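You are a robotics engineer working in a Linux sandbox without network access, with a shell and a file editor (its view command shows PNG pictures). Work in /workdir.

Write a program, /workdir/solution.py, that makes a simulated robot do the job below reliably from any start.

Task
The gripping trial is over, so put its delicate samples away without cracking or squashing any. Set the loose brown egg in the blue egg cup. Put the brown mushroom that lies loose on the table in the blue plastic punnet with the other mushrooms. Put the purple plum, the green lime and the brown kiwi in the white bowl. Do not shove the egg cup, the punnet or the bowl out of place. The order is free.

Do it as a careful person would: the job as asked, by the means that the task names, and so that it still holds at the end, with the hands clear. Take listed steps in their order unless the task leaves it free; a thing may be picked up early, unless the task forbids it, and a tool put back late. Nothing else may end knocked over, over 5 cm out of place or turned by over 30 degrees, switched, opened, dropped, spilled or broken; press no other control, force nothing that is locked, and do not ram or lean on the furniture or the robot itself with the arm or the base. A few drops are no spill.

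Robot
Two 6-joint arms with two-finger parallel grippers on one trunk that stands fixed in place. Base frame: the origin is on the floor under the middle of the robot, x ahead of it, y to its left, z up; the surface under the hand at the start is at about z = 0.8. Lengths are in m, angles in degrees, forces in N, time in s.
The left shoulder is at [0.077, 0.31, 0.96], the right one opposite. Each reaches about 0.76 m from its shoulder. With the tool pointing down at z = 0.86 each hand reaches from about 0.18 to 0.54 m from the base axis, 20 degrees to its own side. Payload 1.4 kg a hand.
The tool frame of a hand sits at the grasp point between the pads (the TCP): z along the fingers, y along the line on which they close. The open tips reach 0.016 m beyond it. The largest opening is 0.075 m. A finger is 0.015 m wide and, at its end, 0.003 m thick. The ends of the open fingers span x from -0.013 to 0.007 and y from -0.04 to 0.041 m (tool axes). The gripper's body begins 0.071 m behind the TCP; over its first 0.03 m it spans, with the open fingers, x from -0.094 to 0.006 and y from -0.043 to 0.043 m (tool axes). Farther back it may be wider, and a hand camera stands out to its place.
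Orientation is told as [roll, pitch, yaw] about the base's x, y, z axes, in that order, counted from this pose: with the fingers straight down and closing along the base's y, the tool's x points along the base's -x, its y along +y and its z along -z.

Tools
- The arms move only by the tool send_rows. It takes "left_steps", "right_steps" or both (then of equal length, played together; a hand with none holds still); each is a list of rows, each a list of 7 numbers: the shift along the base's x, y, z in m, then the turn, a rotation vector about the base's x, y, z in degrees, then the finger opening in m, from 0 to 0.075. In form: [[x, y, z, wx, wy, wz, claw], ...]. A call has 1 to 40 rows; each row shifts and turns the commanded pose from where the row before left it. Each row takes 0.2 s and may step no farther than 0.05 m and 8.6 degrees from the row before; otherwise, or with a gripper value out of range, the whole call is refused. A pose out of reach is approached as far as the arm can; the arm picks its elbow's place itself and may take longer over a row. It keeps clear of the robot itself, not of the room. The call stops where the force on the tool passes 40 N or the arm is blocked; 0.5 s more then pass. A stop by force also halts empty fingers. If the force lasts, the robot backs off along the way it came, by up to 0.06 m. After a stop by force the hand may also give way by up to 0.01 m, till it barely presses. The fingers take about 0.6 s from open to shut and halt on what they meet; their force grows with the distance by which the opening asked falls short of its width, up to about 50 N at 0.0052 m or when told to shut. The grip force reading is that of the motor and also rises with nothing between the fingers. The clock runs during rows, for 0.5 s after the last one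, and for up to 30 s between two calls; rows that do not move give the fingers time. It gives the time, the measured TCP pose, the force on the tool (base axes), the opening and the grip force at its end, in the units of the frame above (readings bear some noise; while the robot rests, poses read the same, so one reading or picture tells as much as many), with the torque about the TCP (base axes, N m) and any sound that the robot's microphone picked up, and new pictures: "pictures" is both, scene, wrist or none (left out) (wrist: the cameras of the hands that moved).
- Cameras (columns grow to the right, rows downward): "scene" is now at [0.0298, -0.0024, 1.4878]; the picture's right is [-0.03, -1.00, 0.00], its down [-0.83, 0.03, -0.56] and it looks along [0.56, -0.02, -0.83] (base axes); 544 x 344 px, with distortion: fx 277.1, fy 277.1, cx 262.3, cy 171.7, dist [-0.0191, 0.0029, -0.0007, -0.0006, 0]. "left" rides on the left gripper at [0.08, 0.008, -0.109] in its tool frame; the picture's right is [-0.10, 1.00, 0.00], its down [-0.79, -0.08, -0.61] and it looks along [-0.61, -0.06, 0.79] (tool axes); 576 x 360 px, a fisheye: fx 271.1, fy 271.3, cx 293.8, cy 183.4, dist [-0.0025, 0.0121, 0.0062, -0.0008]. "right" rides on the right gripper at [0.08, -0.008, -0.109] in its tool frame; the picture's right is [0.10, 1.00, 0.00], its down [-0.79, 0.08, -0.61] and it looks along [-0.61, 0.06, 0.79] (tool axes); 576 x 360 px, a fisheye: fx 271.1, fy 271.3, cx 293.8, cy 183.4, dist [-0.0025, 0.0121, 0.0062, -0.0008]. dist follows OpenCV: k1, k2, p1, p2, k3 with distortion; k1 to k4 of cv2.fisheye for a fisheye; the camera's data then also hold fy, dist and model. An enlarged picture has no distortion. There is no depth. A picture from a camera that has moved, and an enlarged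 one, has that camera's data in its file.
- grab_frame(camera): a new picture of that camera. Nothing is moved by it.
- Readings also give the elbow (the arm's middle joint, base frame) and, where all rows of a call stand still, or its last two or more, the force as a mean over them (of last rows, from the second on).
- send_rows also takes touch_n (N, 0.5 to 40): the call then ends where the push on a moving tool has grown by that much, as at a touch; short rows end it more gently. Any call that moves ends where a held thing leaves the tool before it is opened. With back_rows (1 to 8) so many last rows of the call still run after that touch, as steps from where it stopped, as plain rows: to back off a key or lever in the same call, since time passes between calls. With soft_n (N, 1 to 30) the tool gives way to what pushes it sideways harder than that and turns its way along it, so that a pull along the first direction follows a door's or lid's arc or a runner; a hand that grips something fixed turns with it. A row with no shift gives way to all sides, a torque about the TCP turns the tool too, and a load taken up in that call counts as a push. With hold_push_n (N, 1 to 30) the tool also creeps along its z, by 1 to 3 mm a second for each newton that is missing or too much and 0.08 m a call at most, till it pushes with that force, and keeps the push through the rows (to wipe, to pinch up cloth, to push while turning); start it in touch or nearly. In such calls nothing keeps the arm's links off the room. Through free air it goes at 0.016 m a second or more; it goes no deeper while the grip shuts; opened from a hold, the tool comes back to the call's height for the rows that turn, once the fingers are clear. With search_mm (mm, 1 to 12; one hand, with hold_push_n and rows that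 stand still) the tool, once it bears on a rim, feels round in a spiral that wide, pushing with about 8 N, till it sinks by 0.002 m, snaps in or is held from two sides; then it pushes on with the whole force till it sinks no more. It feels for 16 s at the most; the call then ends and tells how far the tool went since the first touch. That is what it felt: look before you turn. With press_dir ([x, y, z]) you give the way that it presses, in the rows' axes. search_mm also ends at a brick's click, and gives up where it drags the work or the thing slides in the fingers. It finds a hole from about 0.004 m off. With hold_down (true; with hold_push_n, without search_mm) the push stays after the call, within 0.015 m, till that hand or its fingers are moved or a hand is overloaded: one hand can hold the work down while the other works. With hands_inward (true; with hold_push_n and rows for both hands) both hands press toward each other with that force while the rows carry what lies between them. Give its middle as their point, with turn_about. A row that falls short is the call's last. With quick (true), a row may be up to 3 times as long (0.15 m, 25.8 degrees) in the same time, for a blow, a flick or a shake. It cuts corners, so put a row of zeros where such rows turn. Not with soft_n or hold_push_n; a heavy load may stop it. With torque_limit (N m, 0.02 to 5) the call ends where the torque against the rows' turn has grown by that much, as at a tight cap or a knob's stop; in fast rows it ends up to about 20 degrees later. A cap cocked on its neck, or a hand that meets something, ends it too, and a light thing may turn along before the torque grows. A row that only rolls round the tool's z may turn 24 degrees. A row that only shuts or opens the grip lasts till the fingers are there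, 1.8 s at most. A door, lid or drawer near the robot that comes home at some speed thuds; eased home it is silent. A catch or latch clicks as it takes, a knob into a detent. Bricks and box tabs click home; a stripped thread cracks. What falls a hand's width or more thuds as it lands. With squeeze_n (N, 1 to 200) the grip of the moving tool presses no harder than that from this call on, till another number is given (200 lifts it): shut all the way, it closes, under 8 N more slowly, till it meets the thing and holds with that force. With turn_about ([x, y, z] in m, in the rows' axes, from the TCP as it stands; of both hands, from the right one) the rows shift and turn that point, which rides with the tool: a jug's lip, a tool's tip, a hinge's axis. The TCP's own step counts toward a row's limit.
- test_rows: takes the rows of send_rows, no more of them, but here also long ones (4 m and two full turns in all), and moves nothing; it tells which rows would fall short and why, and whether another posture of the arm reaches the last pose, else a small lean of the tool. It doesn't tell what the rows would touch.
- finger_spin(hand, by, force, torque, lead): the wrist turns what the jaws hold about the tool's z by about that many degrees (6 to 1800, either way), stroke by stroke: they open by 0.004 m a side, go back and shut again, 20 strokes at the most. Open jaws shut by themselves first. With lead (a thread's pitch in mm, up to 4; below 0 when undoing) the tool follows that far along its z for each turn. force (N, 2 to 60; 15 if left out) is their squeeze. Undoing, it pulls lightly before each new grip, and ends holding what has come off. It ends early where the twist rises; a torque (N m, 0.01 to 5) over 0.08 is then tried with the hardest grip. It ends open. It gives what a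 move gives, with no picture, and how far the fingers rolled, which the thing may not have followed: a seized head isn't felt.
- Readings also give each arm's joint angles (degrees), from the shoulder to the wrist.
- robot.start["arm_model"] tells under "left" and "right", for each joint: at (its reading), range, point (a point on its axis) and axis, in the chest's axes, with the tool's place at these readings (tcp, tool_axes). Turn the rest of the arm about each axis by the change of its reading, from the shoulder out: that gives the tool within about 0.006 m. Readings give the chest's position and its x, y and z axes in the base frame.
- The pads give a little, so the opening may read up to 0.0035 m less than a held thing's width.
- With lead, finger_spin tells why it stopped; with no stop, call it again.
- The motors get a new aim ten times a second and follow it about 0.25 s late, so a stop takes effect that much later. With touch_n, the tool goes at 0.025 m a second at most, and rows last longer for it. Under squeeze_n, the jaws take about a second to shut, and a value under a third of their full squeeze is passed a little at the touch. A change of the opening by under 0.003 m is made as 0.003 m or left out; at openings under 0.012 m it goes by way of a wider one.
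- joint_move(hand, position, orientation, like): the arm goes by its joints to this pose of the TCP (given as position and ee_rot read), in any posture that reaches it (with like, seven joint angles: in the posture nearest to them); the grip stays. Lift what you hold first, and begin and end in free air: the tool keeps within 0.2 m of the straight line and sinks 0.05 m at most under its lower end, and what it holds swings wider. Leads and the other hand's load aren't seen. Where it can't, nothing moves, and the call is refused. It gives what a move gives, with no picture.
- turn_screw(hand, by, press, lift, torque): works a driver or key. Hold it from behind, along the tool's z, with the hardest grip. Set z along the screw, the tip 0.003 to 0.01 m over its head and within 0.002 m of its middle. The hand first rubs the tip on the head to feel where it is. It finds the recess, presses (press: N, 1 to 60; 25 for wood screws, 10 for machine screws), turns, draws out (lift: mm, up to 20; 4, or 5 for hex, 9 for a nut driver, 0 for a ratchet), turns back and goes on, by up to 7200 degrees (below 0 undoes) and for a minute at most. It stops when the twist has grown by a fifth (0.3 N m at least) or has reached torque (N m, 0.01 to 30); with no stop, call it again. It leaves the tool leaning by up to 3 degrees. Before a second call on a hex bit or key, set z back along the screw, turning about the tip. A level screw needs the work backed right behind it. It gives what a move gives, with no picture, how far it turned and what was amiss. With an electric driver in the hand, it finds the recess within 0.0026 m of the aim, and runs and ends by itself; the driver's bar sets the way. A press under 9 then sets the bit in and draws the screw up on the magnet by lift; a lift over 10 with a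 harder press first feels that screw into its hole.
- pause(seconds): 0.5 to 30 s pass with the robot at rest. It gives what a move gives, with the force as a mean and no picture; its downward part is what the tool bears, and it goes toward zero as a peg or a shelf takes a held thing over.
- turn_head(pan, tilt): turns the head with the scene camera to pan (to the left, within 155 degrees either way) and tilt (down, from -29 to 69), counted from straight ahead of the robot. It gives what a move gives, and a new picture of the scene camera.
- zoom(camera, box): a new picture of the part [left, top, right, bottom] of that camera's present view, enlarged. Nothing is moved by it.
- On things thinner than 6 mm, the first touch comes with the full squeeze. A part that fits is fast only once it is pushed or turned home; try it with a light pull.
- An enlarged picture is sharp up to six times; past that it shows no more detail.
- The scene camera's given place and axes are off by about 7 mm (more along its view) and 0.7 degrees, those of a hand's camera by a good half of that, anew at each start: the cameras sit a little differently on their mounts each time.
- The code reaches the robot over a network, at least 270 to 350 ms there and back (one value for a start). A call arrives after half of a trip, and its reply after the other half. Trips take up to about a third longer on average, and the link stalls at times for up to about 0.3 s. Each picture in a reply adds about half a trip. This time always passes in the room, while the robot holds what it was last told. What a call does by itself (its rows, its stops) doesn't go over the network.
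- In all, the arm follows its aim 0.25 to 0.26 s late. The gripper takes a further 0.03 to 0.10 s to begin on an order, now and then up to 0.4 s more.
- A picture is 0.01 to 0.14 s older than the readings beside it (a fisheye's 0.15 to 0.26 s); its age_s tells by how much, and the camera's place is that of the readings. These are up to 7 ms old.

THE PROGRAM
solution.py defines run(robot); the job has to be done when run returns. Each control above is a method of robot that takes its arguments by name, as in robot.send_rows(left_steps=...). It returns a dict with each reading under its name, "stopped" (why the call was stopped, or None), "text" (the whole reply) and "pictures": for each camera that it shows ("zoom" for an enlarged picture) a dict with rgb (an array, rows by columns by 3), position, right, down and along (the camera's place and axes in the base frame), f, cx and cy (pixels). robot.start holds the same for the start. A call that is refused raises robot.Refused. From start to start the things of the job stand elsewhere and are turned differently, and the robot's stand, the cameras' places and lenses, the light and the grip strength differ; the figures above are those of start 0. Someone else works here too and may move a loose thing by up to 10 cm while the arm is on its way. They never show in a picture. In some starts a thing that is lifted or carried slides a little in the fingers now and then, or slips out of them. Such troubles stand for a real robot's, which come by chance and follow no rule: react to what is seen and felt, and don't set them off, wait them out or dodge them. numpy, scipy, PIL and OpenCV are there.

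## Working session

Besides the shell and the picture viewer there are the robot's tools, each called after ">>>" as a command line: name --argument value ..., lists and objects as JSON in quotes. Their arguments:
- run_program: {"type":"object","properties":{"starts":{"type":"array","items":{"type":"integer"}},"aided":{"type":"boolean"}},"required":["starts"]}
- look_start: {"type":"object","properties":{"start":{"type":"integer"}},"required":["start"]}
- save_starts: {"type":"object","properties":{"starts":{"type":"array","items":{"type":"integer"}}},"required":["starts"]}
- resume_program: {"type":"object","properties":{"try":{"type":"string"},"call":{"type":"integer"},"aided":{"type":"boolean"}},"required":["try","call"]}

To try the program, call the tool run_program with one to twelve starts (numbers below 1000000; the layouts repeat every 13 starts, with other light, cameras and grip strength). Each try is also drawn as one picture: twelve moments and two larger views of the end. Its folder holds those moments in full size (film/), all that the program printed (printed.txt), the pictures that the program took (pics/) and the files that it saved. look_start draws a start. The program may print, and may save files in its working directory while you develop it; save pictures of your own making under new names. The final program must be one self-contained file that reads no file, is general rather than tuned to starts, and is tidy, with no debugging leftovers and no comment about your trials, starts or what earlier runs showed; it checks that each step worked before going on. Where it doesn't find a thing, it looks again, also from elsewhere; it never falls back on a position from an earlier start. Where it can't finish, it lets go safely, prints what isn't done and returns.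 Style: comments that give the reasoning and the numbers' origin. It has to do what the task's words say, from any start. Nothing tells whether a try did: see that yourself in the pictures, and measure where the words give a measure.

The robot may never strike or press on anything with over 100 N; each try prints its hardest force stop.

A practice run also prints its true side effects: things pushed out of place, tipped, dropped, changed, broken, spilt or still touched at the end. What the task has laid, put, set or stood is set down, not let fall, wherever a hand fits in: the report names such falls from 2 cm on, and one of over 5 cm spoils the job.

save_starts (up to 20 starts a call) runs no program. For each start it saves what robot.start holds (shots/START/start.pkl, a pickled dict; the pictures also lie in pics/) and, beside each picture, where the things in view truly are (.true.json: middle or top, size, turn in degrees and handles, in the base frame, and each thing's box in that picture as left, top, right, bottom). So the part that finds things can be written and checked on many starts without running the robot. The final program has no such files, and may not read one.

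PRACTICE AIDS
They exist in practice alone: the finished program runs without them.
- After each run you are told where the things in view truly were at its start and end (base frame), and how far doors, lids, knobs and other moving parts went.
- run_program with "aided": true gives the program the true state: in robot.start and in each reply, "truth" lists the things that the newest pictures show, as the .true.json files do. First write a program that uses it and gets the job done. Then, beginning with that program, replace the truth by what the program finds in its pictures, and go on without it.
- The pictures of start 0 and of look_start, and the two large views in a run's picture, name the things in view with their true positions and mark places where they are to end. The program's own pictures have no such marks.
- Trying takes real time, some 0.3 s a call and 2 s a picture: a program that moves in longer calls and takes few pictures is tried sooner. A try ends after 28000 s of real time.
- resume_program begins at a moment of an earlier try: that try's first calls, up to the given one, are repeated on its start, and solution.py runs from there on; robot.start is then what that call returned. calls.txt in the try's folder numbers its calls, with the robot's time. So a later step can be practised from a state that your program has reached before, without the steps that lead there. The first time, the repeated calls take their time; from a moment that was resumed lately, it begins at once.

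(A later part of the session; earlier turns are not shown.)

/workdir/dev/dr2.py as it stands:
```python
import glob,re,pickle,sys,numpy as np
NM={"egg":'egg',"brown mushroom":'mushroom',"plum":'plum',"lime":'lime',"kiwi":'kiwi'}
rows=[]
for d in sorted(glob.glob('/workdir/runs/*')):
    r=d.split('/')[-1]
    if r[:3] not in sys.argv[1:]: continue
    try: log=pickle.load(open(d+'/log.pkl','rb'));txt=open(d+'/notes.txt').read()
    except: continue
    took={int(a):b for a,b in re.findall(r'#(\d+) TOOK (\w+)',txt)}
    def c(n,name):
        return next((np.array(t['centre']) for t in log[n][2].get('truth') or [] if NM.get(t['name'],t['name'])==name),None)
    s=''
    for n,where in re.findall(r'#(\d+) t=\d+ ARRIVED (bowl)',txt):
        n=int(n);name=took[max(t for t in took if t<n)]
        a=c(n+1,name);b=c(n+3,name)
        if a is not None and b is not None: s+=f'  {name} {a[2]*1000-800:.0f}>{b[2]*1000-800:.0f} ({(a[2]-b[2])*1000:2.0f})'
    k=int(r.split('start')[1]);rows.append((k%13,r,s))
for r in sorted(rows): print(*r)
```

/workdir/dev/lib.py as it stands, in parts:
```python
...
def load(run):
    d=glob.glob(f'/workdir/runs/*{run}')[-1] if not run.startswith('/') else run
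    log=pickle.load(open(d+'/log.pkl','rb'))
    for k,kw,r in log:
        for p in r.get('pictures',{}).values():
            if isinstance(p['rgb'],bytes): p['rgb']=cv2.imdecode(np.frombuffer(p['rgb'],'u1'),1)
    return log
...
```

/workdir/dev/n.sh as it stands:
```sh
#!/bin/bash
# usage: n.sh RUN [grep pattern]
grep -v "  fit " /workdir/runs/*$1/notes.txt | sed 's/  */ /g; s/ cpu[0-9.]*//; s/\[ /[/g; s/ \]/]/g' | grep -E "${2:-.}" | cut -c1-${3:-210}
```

>>> run_program --starts '[27,92,101,62,88,93,85,76,91,74]' --aided true

```text
start 27: the program ran to its end; ended at 265 s after 145 calls; force stops 0; side effects: none; picture: runs/026_start27/film.png
truly, at the start (base frame, m): egg middle [0.606, 0.235, 0.819], turned 65.0 degrees; egg cup middle [0.597, 0.389, 0.831], turned -69.0 degrees; brown mushroom middle [0.554, 0.007, 0.819], turned 30.0 degrees; mushroom punnet middle [0.687, 0.12, 0.825], turned -90.0 degrees; plum middle [0.641, -0.36, 0.827]; cereal bowl middle [0.677, -0.11, 0.834], turned -90.0 degrees; lime middle [0.586, -0.282, 0.824]; kiwi middle [0.502, -0.09, 0.823]; small brown mushroom middle [0.665, 0.183, 0.82], turned 109.0 degrees; white mushroom middle [0.707, 0.155, 0.819], turned 10.0 degrees; small brown mushroom middle [0.662, 0.059, 0.821], turned -50.0 degrees; small brown mushroom middle [0.692, 0.095, 0.82], turned 42.0 degrees; white mushroom middle [0.729, 0.09, 0.818], turned -132.0 degrees
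truly, at the end (base frame, m): egg middle [0.596, 0.391, 0.86], turned -34.0 degrees; egg cup middle [0.597, 0.391, 0.831], turned -70.0 degrees; brown mushroom middle [0.663, 0.132, 0.823], turned 52.0 degrees; mushroom punnet middle [0.687, 0.12, 0.825], turned -90.0 degrees; plum middle [0.672, -0.07, 0.855]; cereal bowl middle [0.677, -0.11, 0.834], turned -90.0 degrees; lime middle [0.717, -0.104, 0.864]; kiwi middle [0.67, -0.115, 0.831]; gauge power key middle [0.578, -0.864, 0.995], slid to -0.0 (shut 0.0, open 0.002); force gauge middle [0.611, -0.88, 1.042], slid to -0.0 (shut 0.0, open 0.065)
truly, parts that move: gauge power key slides from 0 (shut) to 2 (open) mm: -0 at the start, -0 to -0 on the way, -0 at the end; force gauge slides from 0 (shut) to 65 (open) mm: -0 at the start, -0 to -0 on the way, -0 at the end; left soft finger upper link turns from 0 (shut) to 40 (open) degrees: -0.1 at the start, -0.1 to -0.1 on the way, -0.1 at the end; left soft finger tip turns from 0 (shut) to 40 (open) degrees: -0 at the start, -0 to -0 on the way, -0 at the end; left soft finger lower link turns from 0 (shut) to 40 (open) degrees: -0.1 at the start, -0.1 to -0.1 on the way, -0.1 at the end; left soft finger root turns from 0 (shut) to 40 (open) degrees: -0.2 at the start, -0.2 to -0.2 on the way, -0.2 at the end; air pump switch slides from 0 (shut) to 16 (open) mm: 0 at the start, 0 to 0 on the way, 0 at the end; right soft finger tip turns from 0 (shut) to 40 (open) degrees: -0 at the start, -0 to -0 on the way, -0 at the end
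the kiwi is in the bowl
the lime is in the bowl
the plum is in the bowl
the mushroom is in the punnet
the egg is in the egg cup

start 92: the program ran to its end; ended at 271 s after 153 calls; force stops 0; side effects: none; picture: runs/026_start92/film.png
truly, at the start (base frame, m): egg middle [0.606, 0.235, 0.819], turned 65.0 degrees; egg cup middle [0.597, 0.389, 0.831], turned -69.0 degrees; brown mushroom middle [0.554, 0.007, 0.819], turned 30.0 degrees; mushroom punnet middle [0.687, 0.12, 0.825], turned -90.0 degrees; plum middle [0.641, -0.36, 0.827]; cereal bowl middle [0.677, -0.11, 0.834], turned -90.0 degrees; lime middle [0.586, -0.282, 0.824]; kiwi middle [0.502, -0.09, 0.823]; small brown mushroom middle [0.665, 0.183, 0.82], turned 109.0 degrees; white mushroom middle [0.707, 0.155, 0.819], turned 10.0 degrees; small brown mushroom middle [0.662, 0.059, 0.821], turned -50.0 degrees; small brown mushroom middle [0.692, 0.095, 0.82], turned 42.0 degrees; white mushroom middle [0.729, 0.09, 0.818], turned -132.0 degrees
truly, at the end (base frame, m): egg middle [0.597, 0.391, 0.859], turned -34.0 degrees; egg cup middle [0.597, 0.39, 0.831], turned -69.0 degrees; brown mushroom middle [0.666, 0.132, 0.823], turned 55.0 degrees; mushroom punnet middle [0.687, 0.12, 0.825], turned -90.0 degrees; plum middle [0.652, -0.081, 0.849]; cereal bowl middle [0.677, -0.11, 0.834], turned -90.0 degrees; lime middle [0.649, -0.13, 0.843]; kiwi middle [0.701, -0.106, 0.836]; gauge power key middle [0.578, -0.864, 0.995], slid to -0.0 (shut 0.0, open 0.002); gauge zero key middle [0.578, -0.896, 0.995], slid to -0.0 (shut 0.0, open 0.002); force gauge middle [0.611, -0.88, 1.042], slid to -0.0 (shut 0.0, open 0.065)
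truly, parts that move: gauge power key slides from 0 (shut) to 2 (open) mm: -0 at the start, -0 to -0 on the way, -0 at the end; gauge zero key slides from 0 (shut) to 2 (open) mm: -0 at the start, -0 to -0 on the way, -0 at the end; force gauge slides from 0 (shut) to 65 (open) mm: -0 at the start, -0 to -0 on the way, -0 at the end; left soft finger upper link turns from 0 (shut) to 40 (open) degrees: -0.1 at the start, -0.1 to -0.1 on the way, -0.1 at the end; left soft finger tip turns from 0 (shut) to 40 (open) degrees: -0 at the start, -0 to -0 on the way, -0 at the end; left soft finger lower link turns from 0 (shut) to 40 (open) degrees: -0.1 at the start, -0.1 to -0.1 on the way, -0.1 at the end; left soft finger root turns from 0 (shut) to 40 (open) degrees: -0.2 at the start, -0.2 to -0.2 on the way, -0.2 at the end; right soft finger tip turns from 0 (shut) to 40 (open) degrees: -0 at the start, -0 to -0 on the way, -0 at the end
the kiwi is in the bowl
the lime is in the bowl
the plum is in the bowl
the mushroom is in the punnet
the egg is in the egg cup

start 101: the program ran to its end; ended at 269 s after 154 calls; force stops 0; side effects: none; picture: runs/026_start101/film.png
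truly, at the start (base frame, m): egg middle [0.522, 0.222, 0.819], turned 10.0 degrees; egg cup middle [0.644, 0.322, 0.831], turned -142.0 degrees; brown mushroom middle [0.531, 0.016, 0.819], turned 12.0 degrees; mushroom punnet middle [0.683, 0.07, 0.825], turned -90.0 degrees; plum middle [0.658, -0.352, 0.827]; cereal bowl middle [0.672, -0.148, 0.834], turned -166.0 degrees; lime middle [0.477, -0.215, 0.824]; kiwi middle [0.515, -0.067, 0.823]; small brown mushroom middle [0.661, 0.133, 0.82], turned 109.0 degrees; white mushroom middle [0.703, 0.105, 0.819], turned 10.0 degrees; small brown mushroom middle [0.688, 0.045, 0.82], turned 42.0 degrees; small brown mushroom middle [0.658, 0.009, 0.821], turned -50.0 degrees; white mushroom middle [0.725, 0.04, 0.818], turned -132.0 degrees
truly, at the end (base frame, m): egg middle [0.644, 0.322, 0.859], turned -29.0 degrees; egg cup middle [0.644, 0.322, 0.831], turned -142.0 degrees; brown mushroom middle [0.669, 0.08, 0.825], turned 24.0 degrees; mushroom punnet middle [0.683, 0.07, 0.825], turned -90.0 degrees; plum middle [0.684, -0.184, 0.859]; cereal bowl middle [0.672, -0.148, 0.834], turned -166.0 degrees; lime middle [0.645, -0.156, 0.843]; kiwi middle [0.696, -0.137, 0.837]
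truly, parts that move: left soft finger upper link turns from 0 (shut) to 40 (open) degrees: -0.1 at the start, -0.1 to -0.1 on the way, -0.1 at the end; left soft finger tip turns from 0 (shut) to 40 (open) degrees: -0 at the start, -0 to -0 on the way, -0 at the end; left soft finger lower link turns from 0 (shut) to 40 (open) degrees: -0.1 at the start, -0.1 to -0.1 on the way, -0.1 at the end; left soft finger root turns from 0 (shut) to 40 (open) degrees: -0.2 at the start, -0.2 to -0.2 on the way, -0.2 at the end
the kiwi is in the bowl
the lime is in the bowl
the plum is in the bowl
the mushroom is in the punnet
the egg is in the egg cup

start 62: the program ran to its end; ended at 266 s after 149 calls; force stops 0; side effects: none; picture: runs/026_start62/film.png
truly, at the start (base frame, m): egg middle [0.522, 0.222, 0.819], turned 10.0 degrees; egg cup middle [0.644, 0.322, 0.831], turned -142.0 degrees; brown mushroom middle [0.531, 0.016, 0.819], turned 12.0 degrees; mushroom punnet middle [0.683, 0.07, 0.825], turned -90.0 degrees; plum middle [0.658, -0.352, 0.827]; cereal bowl middle [0.672, -0.148, 0.834], turned -166.0 degrees; lime middle [0.477, -0.215, 0.824]; kiwi middle [0.515, -0.067, 0.823]; small brown mushroom middle [0.661, 0.133, 0.82], turned 109.0 degrees; white mushroom middle [0.703, 0.105, 0.819], turned 10.0 degrees; small brown mushroom middle [0.688, 0.045, 0.82], turned 42.0 degrees; small brown mushroom middle [0.658, 0.009, 0.821], turned -50.0 degrees; white mushroom middle [0.725, 0.04, 0.818], turned -132.0 degrees
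truly, at the end (base frame, m): egg middle [0.644, 0.322, 0.859], turned -4.0 degrees; egg cup middle [0.644, 0.322, 0.831], turned -142.0 degrees; brown mushroom middle [0.662, 0.083, 0.823], turned 40.0 degrees; mushroom punnet middle [0.683, 0.07, 0.825], turned -90.0 degrees; plum middle [0.693, -0.181, 0.859]; cereal bowl middle [0.672, -0.148, 0.834], turned -166.0 degrees; lime middle [0.646, -0.163, 0.844]; kiwi middle [0.693, -0.133, 0.837]
truly, parts that move: left soft finger upper link turns from 0 (shut) to 40 (open) degrees: -0.1 at the start, -0.1 to -0.1 on the way, -0.1 at the end; left soft finger tip turns from 0 (shut) to 40 (open) degrees: -0 at the start, -0 to -0 on the way, -0 at the end; left soft finger lower link turns from 0 (shut) to 40 (open) degrees: -0.1 at the start, -0.1 to -0.1 on the way, -0.1 at the end; left soft finger root turns from 0 (shut) to 40 (open) degrees: -0.2 at the start, -0.2 to -0.2 on the way, -0.2 at the end
the kiwi is in the bowl
the lime is in the bowl
the plum is in the bowl
the mushroom is in the punnet
the egg is in the egg cup

start 88: the program ran to its end; ended at 266 s after 150 calls; force stops 0; side effects: none; picture: runs/026_start88/film.png
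truly, at the start (base frame, m): egg middle [0.522, 0.222, 0.819], turned 10.0 degrees; egg cup middle [0.644, 0.322, 0.831], turned -142.0 degrees; brown mushroom middle [0.531, 0.016, 0.819], turned 12.0 degrees; mushroom punnet middle [0.683, 0.07, 0.825], turned -90.0 degrees; plum middle [0.658, -0.352, 0.827]; cereal bowl middle [0.672, -0.148, 0.834], turned -166.0 degrees; lime middle [0.477, -0.215, 0.824]; kiwi middle [0.515, -0.067, 0.823]; small brown mushroom middle [0.661, 0.133, 0.82], turned 109.0 degrees; white mushroom middle [0.703, 0.105, 0.819], turned 10.0 degrees; small brown mushroom middle [0.688, 0.045, 0.82], turned 42.0 degrees; small brown mushroom middle [0.658, 0.009, 0.821], turned -50.0 degrees; white mushroom middle [0.725, 0.04, 0.818], turned -132.0 degrees
truly, at the end (base frame, m): egg middle [0.644, 0.323, 0.859], turned 30.0 degrees; egg cup middle [0.644, 0.322, 0.831], turned -141.0 degrees; brown mushroom middle [0.659, 0.079, 0.823], turned 36.0 degrees; mushroom punnet middle [0.682, 0.07, 0.825], turned -90.0 degrees; plum middle [0.644, -0.124, 0.847]; cereal bowl middle [0.672, -0.148, 0.834], turned -166.0 degrees; lime middle [0.653, -0.177, 0.84]; kiwi middle [0.694, -0.139, 0.836]
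truly, parts that move: left soft finger upper link turns from 0 (shut) to 40 (open) degrees: -0.1 at the start, -0.1 to -0.1 on the way, -0.1 at the end; left soft finger tip turns from 0 (shut) to 40 (open) degrees: -0 at the start, -0 to -0 on the way, -0 at the end; left soft finger lower link turns from 0 (shut) to 40 (open) degrees: -0.1 at the start, -0.1 to -0.1 on the way, -0.1 at the end; left soft finger root turns from 0 (shut) to 40 (open) degrees: -0.2 at the start, -0.2 to -0.2 on the way, -0.2 at the end
the kiwi is in the bowl
the lime is in the bowl
the plum is in the bowl
the mushroom is in the punnet
the egg is in the egg cup

start 93: the program ran to its end; ended at 274 s after 150 calls; force stops 0; side effects: none; picture: runs/026_start93/film.png
truly, at the start (base frame, m): egg middle [0.507, 0.402, 0.819], turned -163.0 degrees; egg cup middle [0.618, 0.268, 0.831], turned 53.0 degrees; brown mushroom middle [0.421, 0.125, 0.819], turned -179.0 degrees; mushroom punnet middle [0.624, 0.12, 0.825], turned -90.0 degrees; plum middle [0.577, -0.343, 0.827]; cereal bowl middle [0.632, -0.064, 0.834], turned 2.0 degrees; lime middle [0.662, -0.272, 0.824]; kiwi middle [0.505, 0.064, 0.823]; small brown mushroom middle [0.599, 0.059, 0.821], turned -50.0 degrees
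truly, at the end (base frame, m): egg middle [0.618, 0.268, 0.859], turned -96.0 degrees; egg cup middle [0.618, 0.268, 0.831], turned 53.0 degrees; brown mushroom middle [0.594, 0.112, 0.822], turned 156.0 degrees; mushroom punnet middle [0.624, 0.12, 0.825], turned -90.0 degrees; plum middle [0.598, -0.045, 0.856]; cereal bowl middle [0.632, -0.064, 0.834], turned 2.0 degrees; lime middle [0.607, -0.092, 0.845]; kiwi middle [0.651, -0.053, 0.835]; force gauge middle [0.561, -0.88, 1.042], slid to -0.0 (shut 0.0, open 0.065)
truly, parts that move: left soft finger upper link turns from 0 (shut) to 40 (open) degrees: -0.1 at the start, -0.1 to -0.1 on the way, -0.1 at the end; left soft finger tip turns from 0 (shut) to 40 (open) degrees: -0 at the start, -0 to -0 on the way, -0 at the end; left soft finger lower link turns from 0 (shut) to 40 (open) degrees: -0.1 at the start, -0.1 to -0.1 on the way, -0.1 at the end; left soft finger root turns from 0 (shut) to 40 (open) degrees: -0.2 at the start, -0.2 to -0.2 on the way, -0.2 at the end; right soft finger tip turns from 0 (shut) to 40 (open) degrees: -0 at the start, -0 to -0 on the way, -0 at the end; right soft finger upper link turns from 0 (shut) to 40 (open) degrees: -0.1 at the start, -0.1 to -0.1 on the way, -0.1 at the end; right soft finger root turns from 0 (shut) to 40 (open) degrees: -0.2 at the start, -0.2 to -0.2 on the way, -0.2 at the end; force gauge slides from 0 (shut) to 65 (open) mm: -0 at the start, -0 to -0 on the way, -0 at the end
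the kiwi is in the bowl
the lime is in the bowl
the plum is in the bowl
the mushroom is in the punnet
the egg is in the egg cup

start 85: the program ran to its end; ended at 287 s after 150 calls; force stops 0; side effects: none; picture: runs/026_start85/film.png
truly, at the start (base frame, m): egg middle [0.492, 0.46, 0.82], turned -160.0 degrees; egg cup middle [0.627, 0.36, 0.831], turned 133.0 degrees; brown mushroom middle [0.502, 0.121, 0.819], turned -30.0 degrees; mushroom punnet middle [0.64, 0.159, 0.825], turned -90.0 degrees; plum middle [0.604, -0.227, 0.827]; cereal bowl middle [0.642, -0.065, 0.834], turned -1.0 degrees; lime middle [0.506, -0.142, 0.824]; kiwi middle [0.5, -0.037, 0.823]; small brown mushroom middle [0.618, 0.222, 0.82], turned 109.0 degrees; white mushroom middle [0.66, 0.194, 0.819], turned 10.0 degrees; small brown mushroom middle [0.615, 0.098, 0.821], turned -50.0 degrees; small brown mushroom middle [0.645, 0.134, 0.82], turned 42.0 degrees; white mushroom middle [0.682, 0.129, 0.818], turned -132.0 degrees
truly, at the end (base frame, m): egg middle [0.627, 0.359, 0.86], turned -55.0 degrees; egg cup middle [0.628, 0.359, 0.831], turned 134.0 degrees; brown mushroom middle [0.604, 0.177, 0.822], turned 78.0 degrees; mushroom punnet middle [0.64, 0.16, 0.825], turned -90.0 degrees; plum middle [0.638, -0.103, 0.851]; cereal bowl middle [0.642, -0.065, 0.834], turned -1.0 degrees; lime middle [0.609, -0.061, 0.84]; kiwi middle [0.668, -0.059, 0.837]; force gauge middle [0.611, -0.88, 1.042], slid to -0.0 (shut 0.0, open 0.065)
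truly, parts that move: force gauge slides from 0 (shut) to 65 (open) mm: -0 at the start, -0 to -0 on the way, -0 at the end
the kiwi is in the bowl
the lime is in the bowl
the plum is in the bowl
the mushroom is in the punnet
the egg is in the egg cup

start 76: the program ran to its end; ended at 295 s after 168 calls; force stops 0; side effects: none; picture: runs/026_start76/film.png
truly, at the start (base frame, m): egg middle [0.613, 0.182, 0.825], turned -68.0 degrees; egg cup middle [0.6, 0.29, 0.831], turned 50.0 degrees; brown mushroom middle [0.474, 0.111, 0.819], turned -130.0 degrees; mushroom punnet middle [0.588, 0.069, 0.825], turned -90.0 degrees; plum middle [0.561, -0.411, 0.827]; cereal bowl middle [0.578, -0.16, 0.834], turned -90.0 degrees; lime middle [0.456, -0.344, 0.824]; kiwi middle [0.448, -0.156, 0.823]; small brown mushroom middle [0.566, 0.132, 0.82], turned 109.0 degrees; white mushroom middle [0.608, 0.104, 0.819], turned 10.0 degrees; small brown mushroom middle [0.593, 0.045, 0.82], turned 43.0 degrees; small brown mushroom middle [0.562, 0.008, 0.821], turned -50.0 degrees; white mushroom middle [0.63, 0.039, 0.818], turned -133.0 degrees
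truly, at the end (base frame, m): egg middle [0.601, 0.287, 0.872], turned -58.0 degrees; egg cup middle [0.599, 0.291, 0.831], turned 49.0 degrees; brown mushroom middle [0.56, 0.084, 0.823], turned -129.0 degrees; mushroom punnet middle [0.588, 0.068, 0.825], turned -90.0 degrees; plum middle [0.557, -0.129, 0.851]; cereal bowl middle [0.578, -0.16, 0.834], turned -90.0 degrees; lime middle [0.549, -0.179, 0.841]; kiwi middle [0.601, -0.153, 0.835]; force gauge middle [0.511, -0.93, 1.042], slid to -0.0 (shut 0.0, open 0.065)
truly, parts that move: left soft finger upper link turns from 0 (shut) to 40 (open) degrees: -0.1 at the start, -0.1 to -0.1 on the way, -0.1 at the end; left soft finger tip turns from 0 (shut) to 40 (open) degrees: -0 at the start, -0 to -0 on the way, -0 at the end; left soft finger lower link turns from 0 (shut) to 40 (open) degrees: -0.1 at the start, -0.1 to -0.1 on the way, -0.1 at the end; left soft finger root turns from 0 (shut) to 40 (open) degrees: -0.2 at the start, -0.2 to -0.2 on the way, -0.2 at the end; air pump switch slides from 0 (shut) to 16 (open) mm: 0 at the start, 0 to 0 on the way, 0 at the end; right soft finger tip turns from 0 (shut) to 40 (open) degrees: -0 at the start, -0 to -0 on the way, -0 at the end; right soft finger upper link turns from 0 (shut) to 40 (open) degrees: -0.1 at the start, -0.1 to -0.1 on the way, -0.1 at the end; right soft finger lower link turns from 0 (shut) to 40 (open) degrees: -0.1 at the start, -0.1 to -0.1 on the way, -0.1 at the end
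the kiwi is in the bowl
the lime is in the bowl
the plum is in the bowl
the mushroom is in the punnet
the egg is in the egg cup

start 91: the program ran to its end; ended at 291 s after 147 calls; force stops 0; side effects: none; picture: runs/026_start91/film.png
truly, at the start (base frame, m): egg middle [0.486, 0.345, 0.819], turned 170.0 degrees; egg cup middle [0.469, 0.204, 0.831], turned -169.0 degrees; brown mushroom middle [0.377, 0.164, 0.819], turned -33.0 degrees; mushroom punnet middle [0.578, 0.07, 0.825], turned -90.0 degrees; plum middle [0.553, -0.389, 0.827]; cereal bowl middle [0.581, -0.185, 0.834], turned 90.0 degrees; lime middle [0.442, -0.404, 0.824]; kiwi middle [0.404, -0.179, 0.823]; small brown mushroom middle [0.553, 0.009, 0.821], turned -50.0 degrees; small brown mushroom middle [0.583, 0.045, 0.82], turned 42.0 degrees; white mushroom middle [0.62, 0.04, 0.818], turned -132.0 degrees; small brown mushroom middle [0.556, 0.133, 0.82], turned 109.0 degrees
truly, at the end (base frame, m): egg middle [0.469, 0.203, 0.86], turned -53.0 degrees; egg cup middle [0.469, 0.204, 0.831], turned -169.0 degrees; brown mushroom middle [0.543, 0.083, 0.825], turned 49.0 degrees; mushroom punnet middle [0.578, 0.07, 0.825], turned -90.0 degrees; plum middle [0.571, -0.147, 0.851]; cereal bowl middle [0.581, -0.185, 0.834], turned 90.0 degrees; lime middle [0.547, -0.191, 0.848]; kiwi middle [0.604, -0.186, 0.835]; force gauge middle [0.511, -0.93, 1.042], slid to -0.0 (shut 0.0, open 0.065)
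truly, parts that move: force gauge slides from 0 (shut) to 65 (open) mm: -0 at the start, -0 to -0 on the way, -0 at the end; left soft finger upper link turns from 0 (shut) to 40 (open) degrees: -0.1 at the start, -0.1 to -0.1 on the way, -0.1 at the end; left soft finger tip turns from 0 (shut) to 40 (open) degrees: -0 at the start, -0 to -0 on the way, -0 at the end; left soft finger lower link turns from 0 (shut) to 40 (open) degrees: -0.1 at the start, -0.1 to -0.1 on the way, -0.1 at the end; left soft finger root turns from 0 (shut) to 40 (open) degrees: -0.2 at the start, -0.2 to -0.2 on the way, -0.2 at the end; air pump switch slides from 0 (shut) to 16 (open) mm: 0 at the start, 0 to 0 on the way, 0 at the end; right soft finger tip turns from 0 (shut) to 40 (open) degrees: -0 at the start, -0 to -0 on the way, -0 at the end; right soft finger upper link turns from 0 (shut) to 40 (open) degrees: -0.1 at the start, -0.1 to -0.1 on the way, -0.1 at the end
the kiwi is in the bowl
the lime is in the bowl
the plum is in the bowl
the mushroom is in the punnet
the egg is in the egg cup

start 74: the program ran to its end; ended at 334 s after 153 calls; force stops 0; side effects: none; picture: runs/026_start74/film.png
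truly, at the start (base frame, m): egg middle [0.462, 0.287, 0.819], turned -23.0 degrees; egg cup middle [0.417, 0.415, 0.831], turned -15.0 degrees; brown mushroom middle [0.386, 0.092, 0.819], turned -98.0 degrees; mushroom punnet middle [0.505, 0.169, 0.825], turned -90.0 degrees; plum middle [0.497, -0.268, 0.827]; cereal bowl middle [0.495, -0.06, 0.834], turned -90.0 degrees; lime middle [0.373, -0.223, 0.824]; kiwi middle [0.367, 0.011, 0.823]; small brown mushroom middle [0.483, 0.232, 0.82], turned 110.0 degrees; white mushroom middle [0.525, 0.204, 0.819], turned 11.0 degrees; small brown mushroom middle [0.48, 0.108, 0.821], turned -50.0 degrees; left soft finger upper link middle [0.705, -0.603, 0.885], turned to -0.1 degrees (shut 0.0, open 40.0); left soft finger lower link middle [0.705, -0.603, 0.862], turned to -0.1 degrees (shut 0.0, open 40.0); left soft finger tip middle [0.705, -0.604, 0.908], turned to -0.0 degrees (shut 0.0, open 40.0); left soft finger root middle [0.705, -0.603, 0.839], turned to -0.2 degrees (shut 0.0, open 40.0); small foam sheet middle [0.825, -0.304, 0.802], turned -90.0 degrees
truly, at the end (base frame, m): egg middle [0.417, 0.416, 0.862], turned -30.0 degrees; egg cup middle [0.418, 0.416, 0.831], turned -17.0 degrees; brown mushroom middle [0.476, 0.169, 0.823], turned 17.0 degrees; mushroom punnet middle [0.505, 0.169, 0.825], turned -90.0 degrees; plum middle [0.479, -0.093, 0.849]; cereal bowl middle [0.495, -0.06, 0.834], turned -90.0 degrees; lime middle [0.463, -0.048, 0.848]; kiwi middle [0.519, -0.061, 0.836]; force gauge middle [0.511, -0.83, 1.042], slid to -0.0 (shut 0.0, open 0.065)
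truly, parts that move: left soft finger upper link turns from 0 (shut) to 40 (open) degrees: -0.1 at the start, -0.1 to -0.1 on the way, -0.1 at the end; left soft finger lower link turns from 0 (shut) to 40 (open) degrees: -0.1 at the start, -0.1 to -0.1 on the way, -0.1 at the end; left soft finger tip turns from 0 (shut) to 40 (open) degrees: -0 at the start, -0 to -0 on the way, -0 at the end; left soft finger root turns from 0 (shut) to 40 (open) degrees: -0.2 at the start, -0.2 to -0.2 on the way, -0.2 at the end; gauge zero key slides from 0 (shut) to 2 (open) mm: -0 at the start, -0 to -0 on the way, -0 at the end; force gauge slides from 0 (shut) to 65 (open) mm: -0 at the start, -0 to -0 on the way, -0 at the end; gauge power key slides from 0 (shut) to 2 (open) mm: -0 at the start, -0 to -0 on the way, -0 at the end
the kiwi is in the bowl
the lime is in the bowl
the plum is in the bowl
the mushroom is in the punnet
the egg is in the egg cup
```

```bash
cd /workdir/dev; python dr2.py 026; ./n.sh 026_start76 | tail -42; cat fl2.py
```

```text
0 026_start91   kiwi 42>35 ( 7)  lime 52>48 ( 4)  plum 71>51 (20)
1 026_start27   kiwi 57>31 (26)  lime 73>64 ( 9)  plum 75>55 (20)
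1 026_start92   kiwi 48>36 (12)  lime 60>44 (16)  plum 68>49 (19)
2 026_start93   kiwi 55>35 (20)  lime 63>46 (17)  plum 71>56 (15)
7 026_start85   kiwi 48>37 (11)  lime 48>40 ( 8)  plum 76>51 (25)
9 026_start74   kiwi 46>36 (10)  lime 51>49 ( 2)  plum 61>49 (12)
10 026_start101   kiwi 50>37 (13)  lime 58>43 (15)  plum 77>59 (18)
10 026_start62   kiwi 50>37 (13)  lime 57>44 (13)  plum 79>59 (20)
10 026_start88   kiwi 46>36 (10)  lime 58>40 (18)  plum 69>47 (22)
11 026_start76   kiwi 42>33 ( 9)  lime 61>51 (10)  plum 65>51 (14)
#72 t=123 look right plum at[535.1 -408.4 912.3][-21. 20. -0.] shift[-11.4 2.6 3.4] twist[-0.3 -0.7 -1.7] h-121/d76 err[-8.3 8.8 0.]
#76 t=127 look right plum at[549.2 -399.2 863.7][-20. 20. -0.] shift[-11. 4.3 3.3] twist[-0.6 -0.5 -1.8] h-131/d74 err[-9. 4.3 0.1]
#77 t=131 ARRIVED plum at[549.2 -404.4 827.1][-20. 20. -0.]
#80 TOOK plum opening 0.0478 held [-4.3 0. -1.3]
#83 t=145 look right bowl at[545.7 -118.7 914.7][-58. 4. 18.] shift[-8.2 4.8 1.9] twist[0.3 -0.4 -0.3] h0/d-0 err[-9.4 6.9 0.] held[-6.4 0. -0.9] err[-8.3 4.8 -0.]
#85 t=153 ARRIVED bowl at[547.9 -116.3 862.2][-59. 5. 19.]
 release [550.8 -121.9 863.6] h136/d72 err[-7.2 4.1 -1.4] true [558. -126. 865.] None
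#91 t=158 look right bowl at[535.5 -119.5 917.3][-58. 5. 19.] shift[-8.7 6.7 2.8] twist[0.2 -0.8 -0.2] h0/d-0 err[-9.3 6.3 0.]
#92 inspect bowl hand 3 kiwi[23.9 7. 34.4]err[0.9 -0. -0.6] lime[-24. -28.3 43.1]err[5. -9.3 2.1] plum[-19.4 26.3 52.]err[1.6 -4.7 1.]
#95 t=167 SURVEY done ['kiwi', 'lime', 'plum'] {'punnet': 5, 'bowl': 3, 'egg cup': 0}
 bowl [569.4 -154.9 800.] h0/d-0 err[-8.6 5.1 0.]
 cost left mushroom 10.6
 cost right mushroom 12.4
#99 t=176 look left mushroom at[440.9 132.5 903.1][4. 8. 5.] shift[-11. 16.5 -9.7] twist[4.3 2.6 -2.] h-0/d-5 err[-11.2 5.6 0.2]
#104 t=182 look left mushroom at[460.3 116.7 855.2][5. 9. -0.] shift[-9.8 16.3 -9.5] twist[4.3 3.1 -2.4] h-0/d-8 err[-11.6 6.6 -0.5]
#105 t=186 ARRIVED mushroom at[457.6 116.7 821.7][5. 10. 0.]
#108 TOOK mushroom opening 0.0456 held [-5.5 0. -1.9]
#111 t=196 look left punnet at[527.9 88.4 910.6][6. 20. 0.] shift[-9.5 18. -15.5] twist[4.9 3.6 -2.2] h0/d-0 err[-12. 6.5 0.3] held[-5.3 -0.7 -0.7] err[-10.3 5.2 -3.7]
#113 t=200 look left punnet at[536.6 90.1 861.9][6. 19. 1.] shift[-9.8 15.9 -15.] twist[4.9 3.7 -2.3] h0/d-0 err[-10.5 6.9 0.4] held[-5.4 -0.9 1.2] err[-7.9 5.8 -4.3]
#114 t=205 ARRIVED punnet at[541.2 90.9 831.1][7. 20. -0.]
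 release [546.7 90.6 831.8] h-0/d-30 err[-9.3 5.6 -5.] true [556. 85. 836.8] 10
#120 inspect punnet head 7 mushroom[-6.5 28.1 19.]err[21.5 12.1 -8.8] mushroom[-20.3 -0.1 19.]err[7.7 -16.1 -8.8]
#120 t=218 SURVEY done ['kiwi', 'lime', 'mushroom', 'plum'] {'punnet': 7, 'bowl': 3, 'egg cup': 0}
 cost left egg 63.5
 cost right egg inf
#124 t=226 look left egg at[579.2 218.1 918.8][-88. 33. 7.] shift[-15.6 10.3 -11.3] twist[2.6 4. -1.5] h-107/d-57 err[-5.5 20.1 -2.]
#128 t=230 look left egg at[608.5 210.7 866.8][-80. 25. 8.] shift[-15.2 13.4 -12.8] twist[3. 3.9 -1.6] h-123/d-70 err[-10.1 9.3 2.1]
#133 t=237 look left egg at[601.3 196.1 851.9][-95. 25. 13.] shift[-11.7 11.7 -11.9] twist[2.9 3. -1.9] h-111/d-65 err[-13.9 10.9 -0.1]
#138 t=250 look left egg at[579.3 191. 905.][94. -3. -6.] shift[-21.8 3.5 -17.5] twist[5.1 5.1 -2.6] h-113/d-63 err[-11.2 12.2 2.8]
#143 t=256 look left egg at[598.9 194.2 859.][100. -5. -7.] shift[-20.8 4.4 -15.6] twist[5.3 4.7 -2.7] h-114/d-65 err[-13.1 11.5 -1.7]
#144 t=260 ARRIVED egg at[599.9 194.2 827.4][95. -5. -7.]
#147 TOOK egg opening 0.0425 held [0.5 0. 1.5]
#150 t=271 look left egg cup at[571.5 323.6 927.3][110. -31. 0.] shift[-14.2 -6.4 -12.3] twist[4.1 3.9 -2.7] h0/d-0 err[-14.3 13. -0.] held[3.7 0.5 0.1] err[-14.9 9.5 0.1]
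#153 t=274 look left egg cup at[579.1 324.5 907.7][110. -26. 0.] shift[-15.3 -4.2 -11.6] twist[4.2 3.9 -2.7] h0/d-0 err[-13.3 11. -0.] held[2.4 0.6 1.7] err[-14.4 8.6 0.3]
#156 t=277 look left egg cup at[576.8 322.3 901.7][120. -18. 0.] shift[-15.5 -2.7 -11.3] twist[4.3 3.9 -2.7] h0/d-0 err[-13.2 10.1 -0.] held[2.4 0.5 2.3] err[-14.1 8.5 1.2]
#160 t=284 ARRIVED egg cup at[586.3 303.9 880.4][120. -15. -1.]
 release [587.4 301.2 878.8] h97/d-84 err[-13.6 10.2 0.8] true [601. 291. 878.] 42
#168 inspect egg cup head 1 egg[0. 0. 68.5]err[-2. 4. -3.5]
#168 t=293 SURVEY done ['egg', 'kiwi', 'lime', 'mushroom', 'plum'] {'punnet': 7, 'bowl': 3, 'egg cup': 1}
 punnet [576.3 75.1 800.] h0/d-0 err[-11.7 7.1 0.]
 egg cup [588.7 298.1 800.] h0/d-0 err[-10.3 7.1 0.]
real 759
import glob,re,pickle,sys,numpy as np
out=[]
for d in sorted(glob.glob('/workdir/runs/*')):
    if not sys.argv[1]<=d.split('/')[-1][:3]: continue
    try: log=pickle.load(open(d+'/log.pkl','rb'));txt=open(d+'/notes.txt').read()
    except: continue
    m=re.findall(r'#(\d+) t=\d+ ARRIVED egg cup.*\n *release \[(.*?)\] h(-?\d+)/d(-?\d+) err\[(.*?)\] true \[(.*?)\] (\d+)',txt)
    if m:
        n,p,h,dip,e,t,tilt=m[-1];z=[t for t in log[int(n)+3][2].get('truth') or [] if t['name']=='egg']
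        if z: out.append(f"{d.split('start')[-1]}:d{dip}/t{tilt} z{float(t.split()[2])-800:.0f}>{z[0]['centre'][2]*1000-800:.0f}/t{z[0]['tilt']}")
print(*out,sep=' | ')
```

View /workdir/runs/026_start76/film.png

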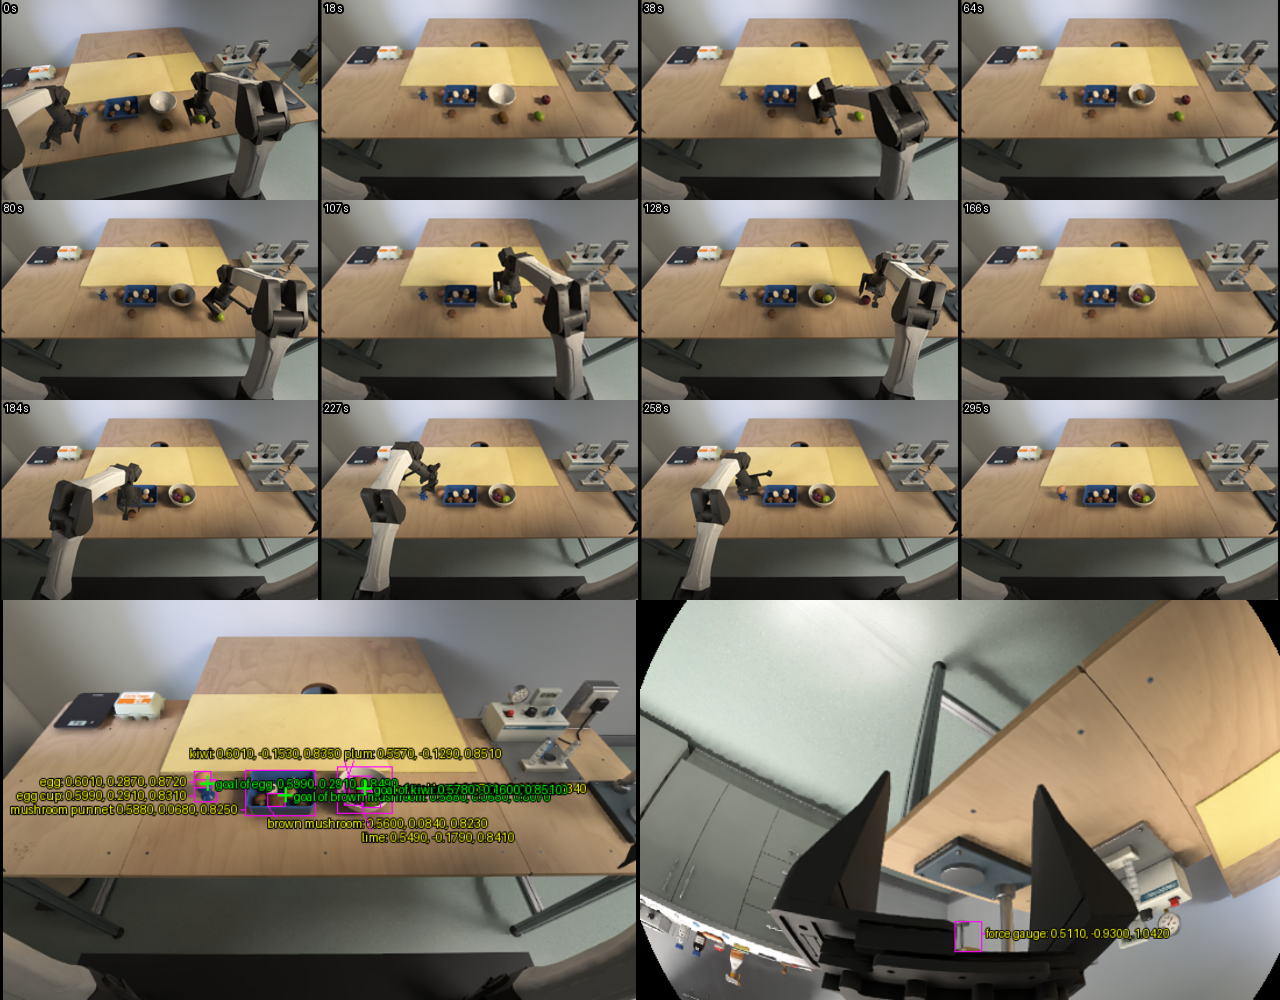

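```bash
cd /workdir/dev; python - <<'E'
import pickle,numpy as np
log=pickle.load(open('/workdir/runs/026_start76/log.pkl','rb'))
prev=None
for n in range(118,len(log)):
    t=[t for t in log[n][2].get('truth') or [] if t['name']=='egg']
    if t:
        s={k:t[0][k] for k in ('centre','yaw','tilt')}
        if s!=prev: print(n,log[n][0],s)
        prev=s
E
cat eo.py; cat tail.py; ls ../runs/026_start76/pics | tail -24
```

```text
118 send_rows {'centre': [0.613, 0.182, 0.825], 'yaw': -68.0, 'tilt': 51}
146 send_rows {'centre': [0.613, 0.182, 0.825], 'yaw': -68.0, 'tilt': 52}
147 send_rows {'centre': [0.591, 0.185, 0.925], 'yaw': -68.0, 'tilt': 52}
148 send_rows {'centre': [0.587, 0.311, 0.929], 'yaw': -64.0, 'tilt': 25}
151 send_rows {'centre': [0.594, 0.313, 0.908], 'yaw': -63.0, 'tilt': 30}
152 grab_frame {'centre': [0.594, 0.313, 0.907], 'yaw': -63.0, 'tilt': 30}
154 send_rows {'centre': [0.592, 0.311, 0.899], 'yaw': -54.0, 'tilt': 38}
157 send_rows {'centre': [0.602, 0.292, 0.878], 'yaw': -53.0, 'tilt': 42}
158 send_rows {'centre': [0.601, 0.291, 0.878], 'yaw': -54.0, 'tilt': 42}
162 send_rows {'centre': [0.601, 0.287, 0.872], 'yaw': -58.0, 'tilt': 46}
from lib import *
def lie(t): a=t.axes[:,0];return f'{np.degrees(np.arctan2(a[1],a[0])):.0f}/{-np.degrees(np.arcsin(a[2])):.0f}'
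for r in '014_start24 017_start63 019_start63 019_start76 020_start63 024_start89'.split():
    S=pickle.load(open(f'/workdir/runs/{r}/states.pkl','rb'));seq=[];A=[];B=[];C=[]
    for n in sorted(S):
        e=[t for t in S[n]['things'] if t[0]==EGG]
        if not e: continue
        _,p,ax,os=e[0];os=[Outline(*o) for o in os]
        if not os: continue
        if len(os)==1: seq=os;continue
        if np.allclose(os[0].origin,seq[0].origin): continue
        seq=[os[0]]+seq
        A.append(lie(Thing(EGG,p,ax)))
        B.append(lie(best_lie(Thing(EGG,p,ax,(seq[0],*seq[1:][-3:])),0.0005).things[0]))
        C.append(lie(best_lie(Thing(EGG,p,ax,tuple(seq)),0.0005).things[0]))
    print(r,'\n  was',*A,'\n  old3',*B,'\n  all',*C)


# ======== development only ========
import pickle, time, traceback
np.set_printoptions(precision=1, suppress=True, linewidth=170)
_run = run
LOG, TXT, CAP = [], [], 420
def note(*a): TXT.append(' '.join(str(x) for x in a))
_NM={'egg':EGG,'egg cup':CUP,'brown mushroom':MUSHROOM,'mushroom punnet':PUNNET,'plum':PLUM,'cereal bowl':BOWL,'lime':LIME,'kiwi':KIWI}
class Rec:
    def __init__(s, robot): s.r, s.start, s.Refused, s.truth, s.t, s.n = robot, robot.start, robot.Refused, {}, 0, 0; LOG.append(('start', {}, robot.start))
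    def __getattr__(s, k):
        def call(**kw):
            if s.n > CAP: raise KeyboardInterrupt('too many calls')
            r = getattr(s.r, k)(**kw); LOG.append((k, kw, r)); s.t = r.get('time', s.t); s.n += 1
            for t in r.get('truth') or []:
                if t['name'] in _NM and t['centre'][0] < 0.95: s.truth[_NM[t['name']]] = t
            return r
        return call
def hpr(R):
    e = Rotation.from_matrix(R @ DOWN.T).as_euler('ZXY', degrees=True); return np.array([e[0], -e[2], e[1]]).round(0)
def _wrap(cls, name, after):
    f = getattr(cls, name)
    def g(self, *a, **k):
        t = time.process_time()
        try: r = f(self, *a, **k)
        except Setback as e: note(f'#{getattr(self.robot, "n", 0)} !', name, e); raise
        after(self, a, r, time.process_time() - t); return r
    setattr(cls, name, g)
def _true(j, n):
    t = j.robot.truth.get(n)
    if t is None: return None
    p = np.array(t['centre'])
    if n in VESSELS: p[2] = TABLE
    if n == MUSHROOM: p[2] += 0.0048
    return p
def _err(j, t):
    p = _true(j, t.name); return '' if p is None else f'err{(t.position - p) * 1000}'
def _lie(t): a = t.axes[:, 0]; return f'h{np.degrees(np.arctan2(a[1], a[0])):.0f}/d{-np.degrees(np.arcsin(a[2])):.0f}'
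SAID = {}
def _survey(j, a, r, dt):
    note(f'#{j.robot.n} t={j.robot.t:.0f} SURVEY cpu{dt:.1f} done', sorted(j.done()), {k: len(v) for k, v in j.contents.items()})
    for t in j.everything():
        if t.name in j.things and length(SAID.get(t.name, 0) - t.position) > 1e-4: SAID[t.name] = t.position; note('     ', t.name, t.position * 1000, _lie(t), _err(j, t))
def _look(j, a, r, dt):
    arm, f = a[0], (a[1:] or [None])[0]
    s = f'#{j.robot.n} t={j.robot.t:.0f} look {arm.side} {f} cpu{dt:.1f} at{arm.position * 1000}{hpr(arm.axes)} shift{arm.shift * 1000} twist{turn_between(np.eye(3), arm.twist)}'
    if f: s += f' {_lie(j.things[f])} {_err(j, j.things[f])}'
    if arm.held: s += f' held{arm.held.position * 1000} {_err(j, arm.held.out_of(arm.position, arm.axes))}'
    note(s)
_fit, TWICE = fit, []
def fit(things, *a):
    r = _fit(things, *a)
    if len(a) > 1 and (TWICE.append(0) or len(TWICE) % 2 == 0): note('        fit', ' '.join(f'{t.name[:5]}:{len(t.outlines[0].rays)}/{m * 1000:.1f}/{length(t.position - g.position) * 1000:.0f}' for t, g, m in zip(r.things, things, r.misses)))
    return r
_wrap(Job, 'survey', _survey); _wrap(Job, 'look', _look)
def _appr(j, a, r, dt):
    arm = a[0]
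    note(f'#{j.robot.n} t={j.robot.t:.0f} ARRIVED {a[1]} cpu{dt:.1f} at{arm.position * 1000}{hpr(arm.axes)}')
    if VERBOSE: j.robot.grab_frame(camera=arm.side)
    if arm.held:
        h = arm.held.out_of(arm.position, arm.axes); note('      release', h.position * 1000, _lie(h), _err(j, h), 'true', _true(j, h.name) is not None and _true(j, h.name) * 1000, j.robot.truth.get(h.name, {}).get('tilt'))
_wrap(Job, 'approach', _appr)
_wrap(Job, 'cost_with', lambda j, a, r, dt: note('   cost', a[0].side, a[1], round(r, 1), f'cpu{dt:.1f}'))
_wrap(Job, 'take', lambda j, a, r, dt: note(f'#{j.robot.n} TOOK', a[1], 'opening', a[0].opening, 'held', a[0].held.position * 1000))
_step = Job.step
def step(j):
    try: return _step(j)
    except Setback as e: note('  !! step', e); raise
    except Exception: note(traceback.format_exc()); print(traceback.format_exc()[-500:]); raise
Job.step = step
def _insp(j, a, r, dt):
    v = j.things[a[0]]; e = _true(j, a[0]); e = 0 if e is None else v.position - e
    note(f'#{j.robot.n} inspect', a[0], 'hand' if a[1].arm else 'head', len(j.contents[a[0]]), *[f'{t.name}{t.position * 1000}{_err(j, t.out_of(v.position - e, np.eye(3)))}' for t in j.contents[a[0]] if t.name != FILLING])
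_wrap(Job, 'inspect', _insp)
_wrap(Picture, 'vacancy', lambda p, a, r, dt: r > 0.1 and note('      vacancy', 'hand' if p.arm else 'head', a[0].name, round(r, 2)))
VERBOSE = False
def run(robot):
    global VERBOSE
    VERBOSE = 'truth' in robot.start
    t = time.time()
    try: _run(Rec(robot))
    except BaseException: note(traceback.format_exc()); print(traceback.format_exc()[-600:])
    finally:
        note('real', round(time.time() - t))
        for k, kw, r in LOG:
            for p in r.get('pictures', {}).values():
                if isinstance(p['rgb'], np.ndarray): p['rgb'] = cv2.imencode('.png', p['rgb'])[1].tobytes()
        pickle.dump(LOG, open('log.pkl', 'wb')); open('notes.txt', 'w').write('\n'.join(TXT) + '\n')
        pickle.dump(STATES, open('states.pkl', 'wb'))
STATES = {}
def _plain(t): return t and (t.name, t.position, t.axes, [(o.origin, o.rays, o.blur, o.traced) for o in t.outlines])
def _snap(name):
    f = getattr(Job, name)
    def g(j, *a):
        STATES[j.robot.n + 1] = dict(call=name, side=a and a[0].side, focus=(a[1:] or [None])[0], things=[_plain(t) for t in j.things.values()],
            contents={k: [_plain(t) for t in v] for k, v in j.contents.items()}, handled=set(j.handled), last_seen=dict(j.last_seen), truth=dict(j.robot.truth),
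            arms={m.side: {**{k: v for k, v in vars(m).items() if k not in ('robot', 'kinematics', 'taken')}, 'held': _plain(m.held)} for m in j.arms})
        return f(j, *a)
    setattr(Job, name, g)
_snap('look'); _snap('survey')
167_left.json
167_left.png
172_left.json
172_left.png
173_zoom.json
173_zoom.png
175_left.json
175_left.png
176_zoom.json
176_zoom.png
178_left.json
178_left.png
179_zoom.json
179_zoom.png
184_left.json
184_left.png
189_scene.json
189_scene.png
190_zoom.json
190_zoom.png
191_zoom.json
191_zoom.png
192_zoom.json
192_zoom.png
```

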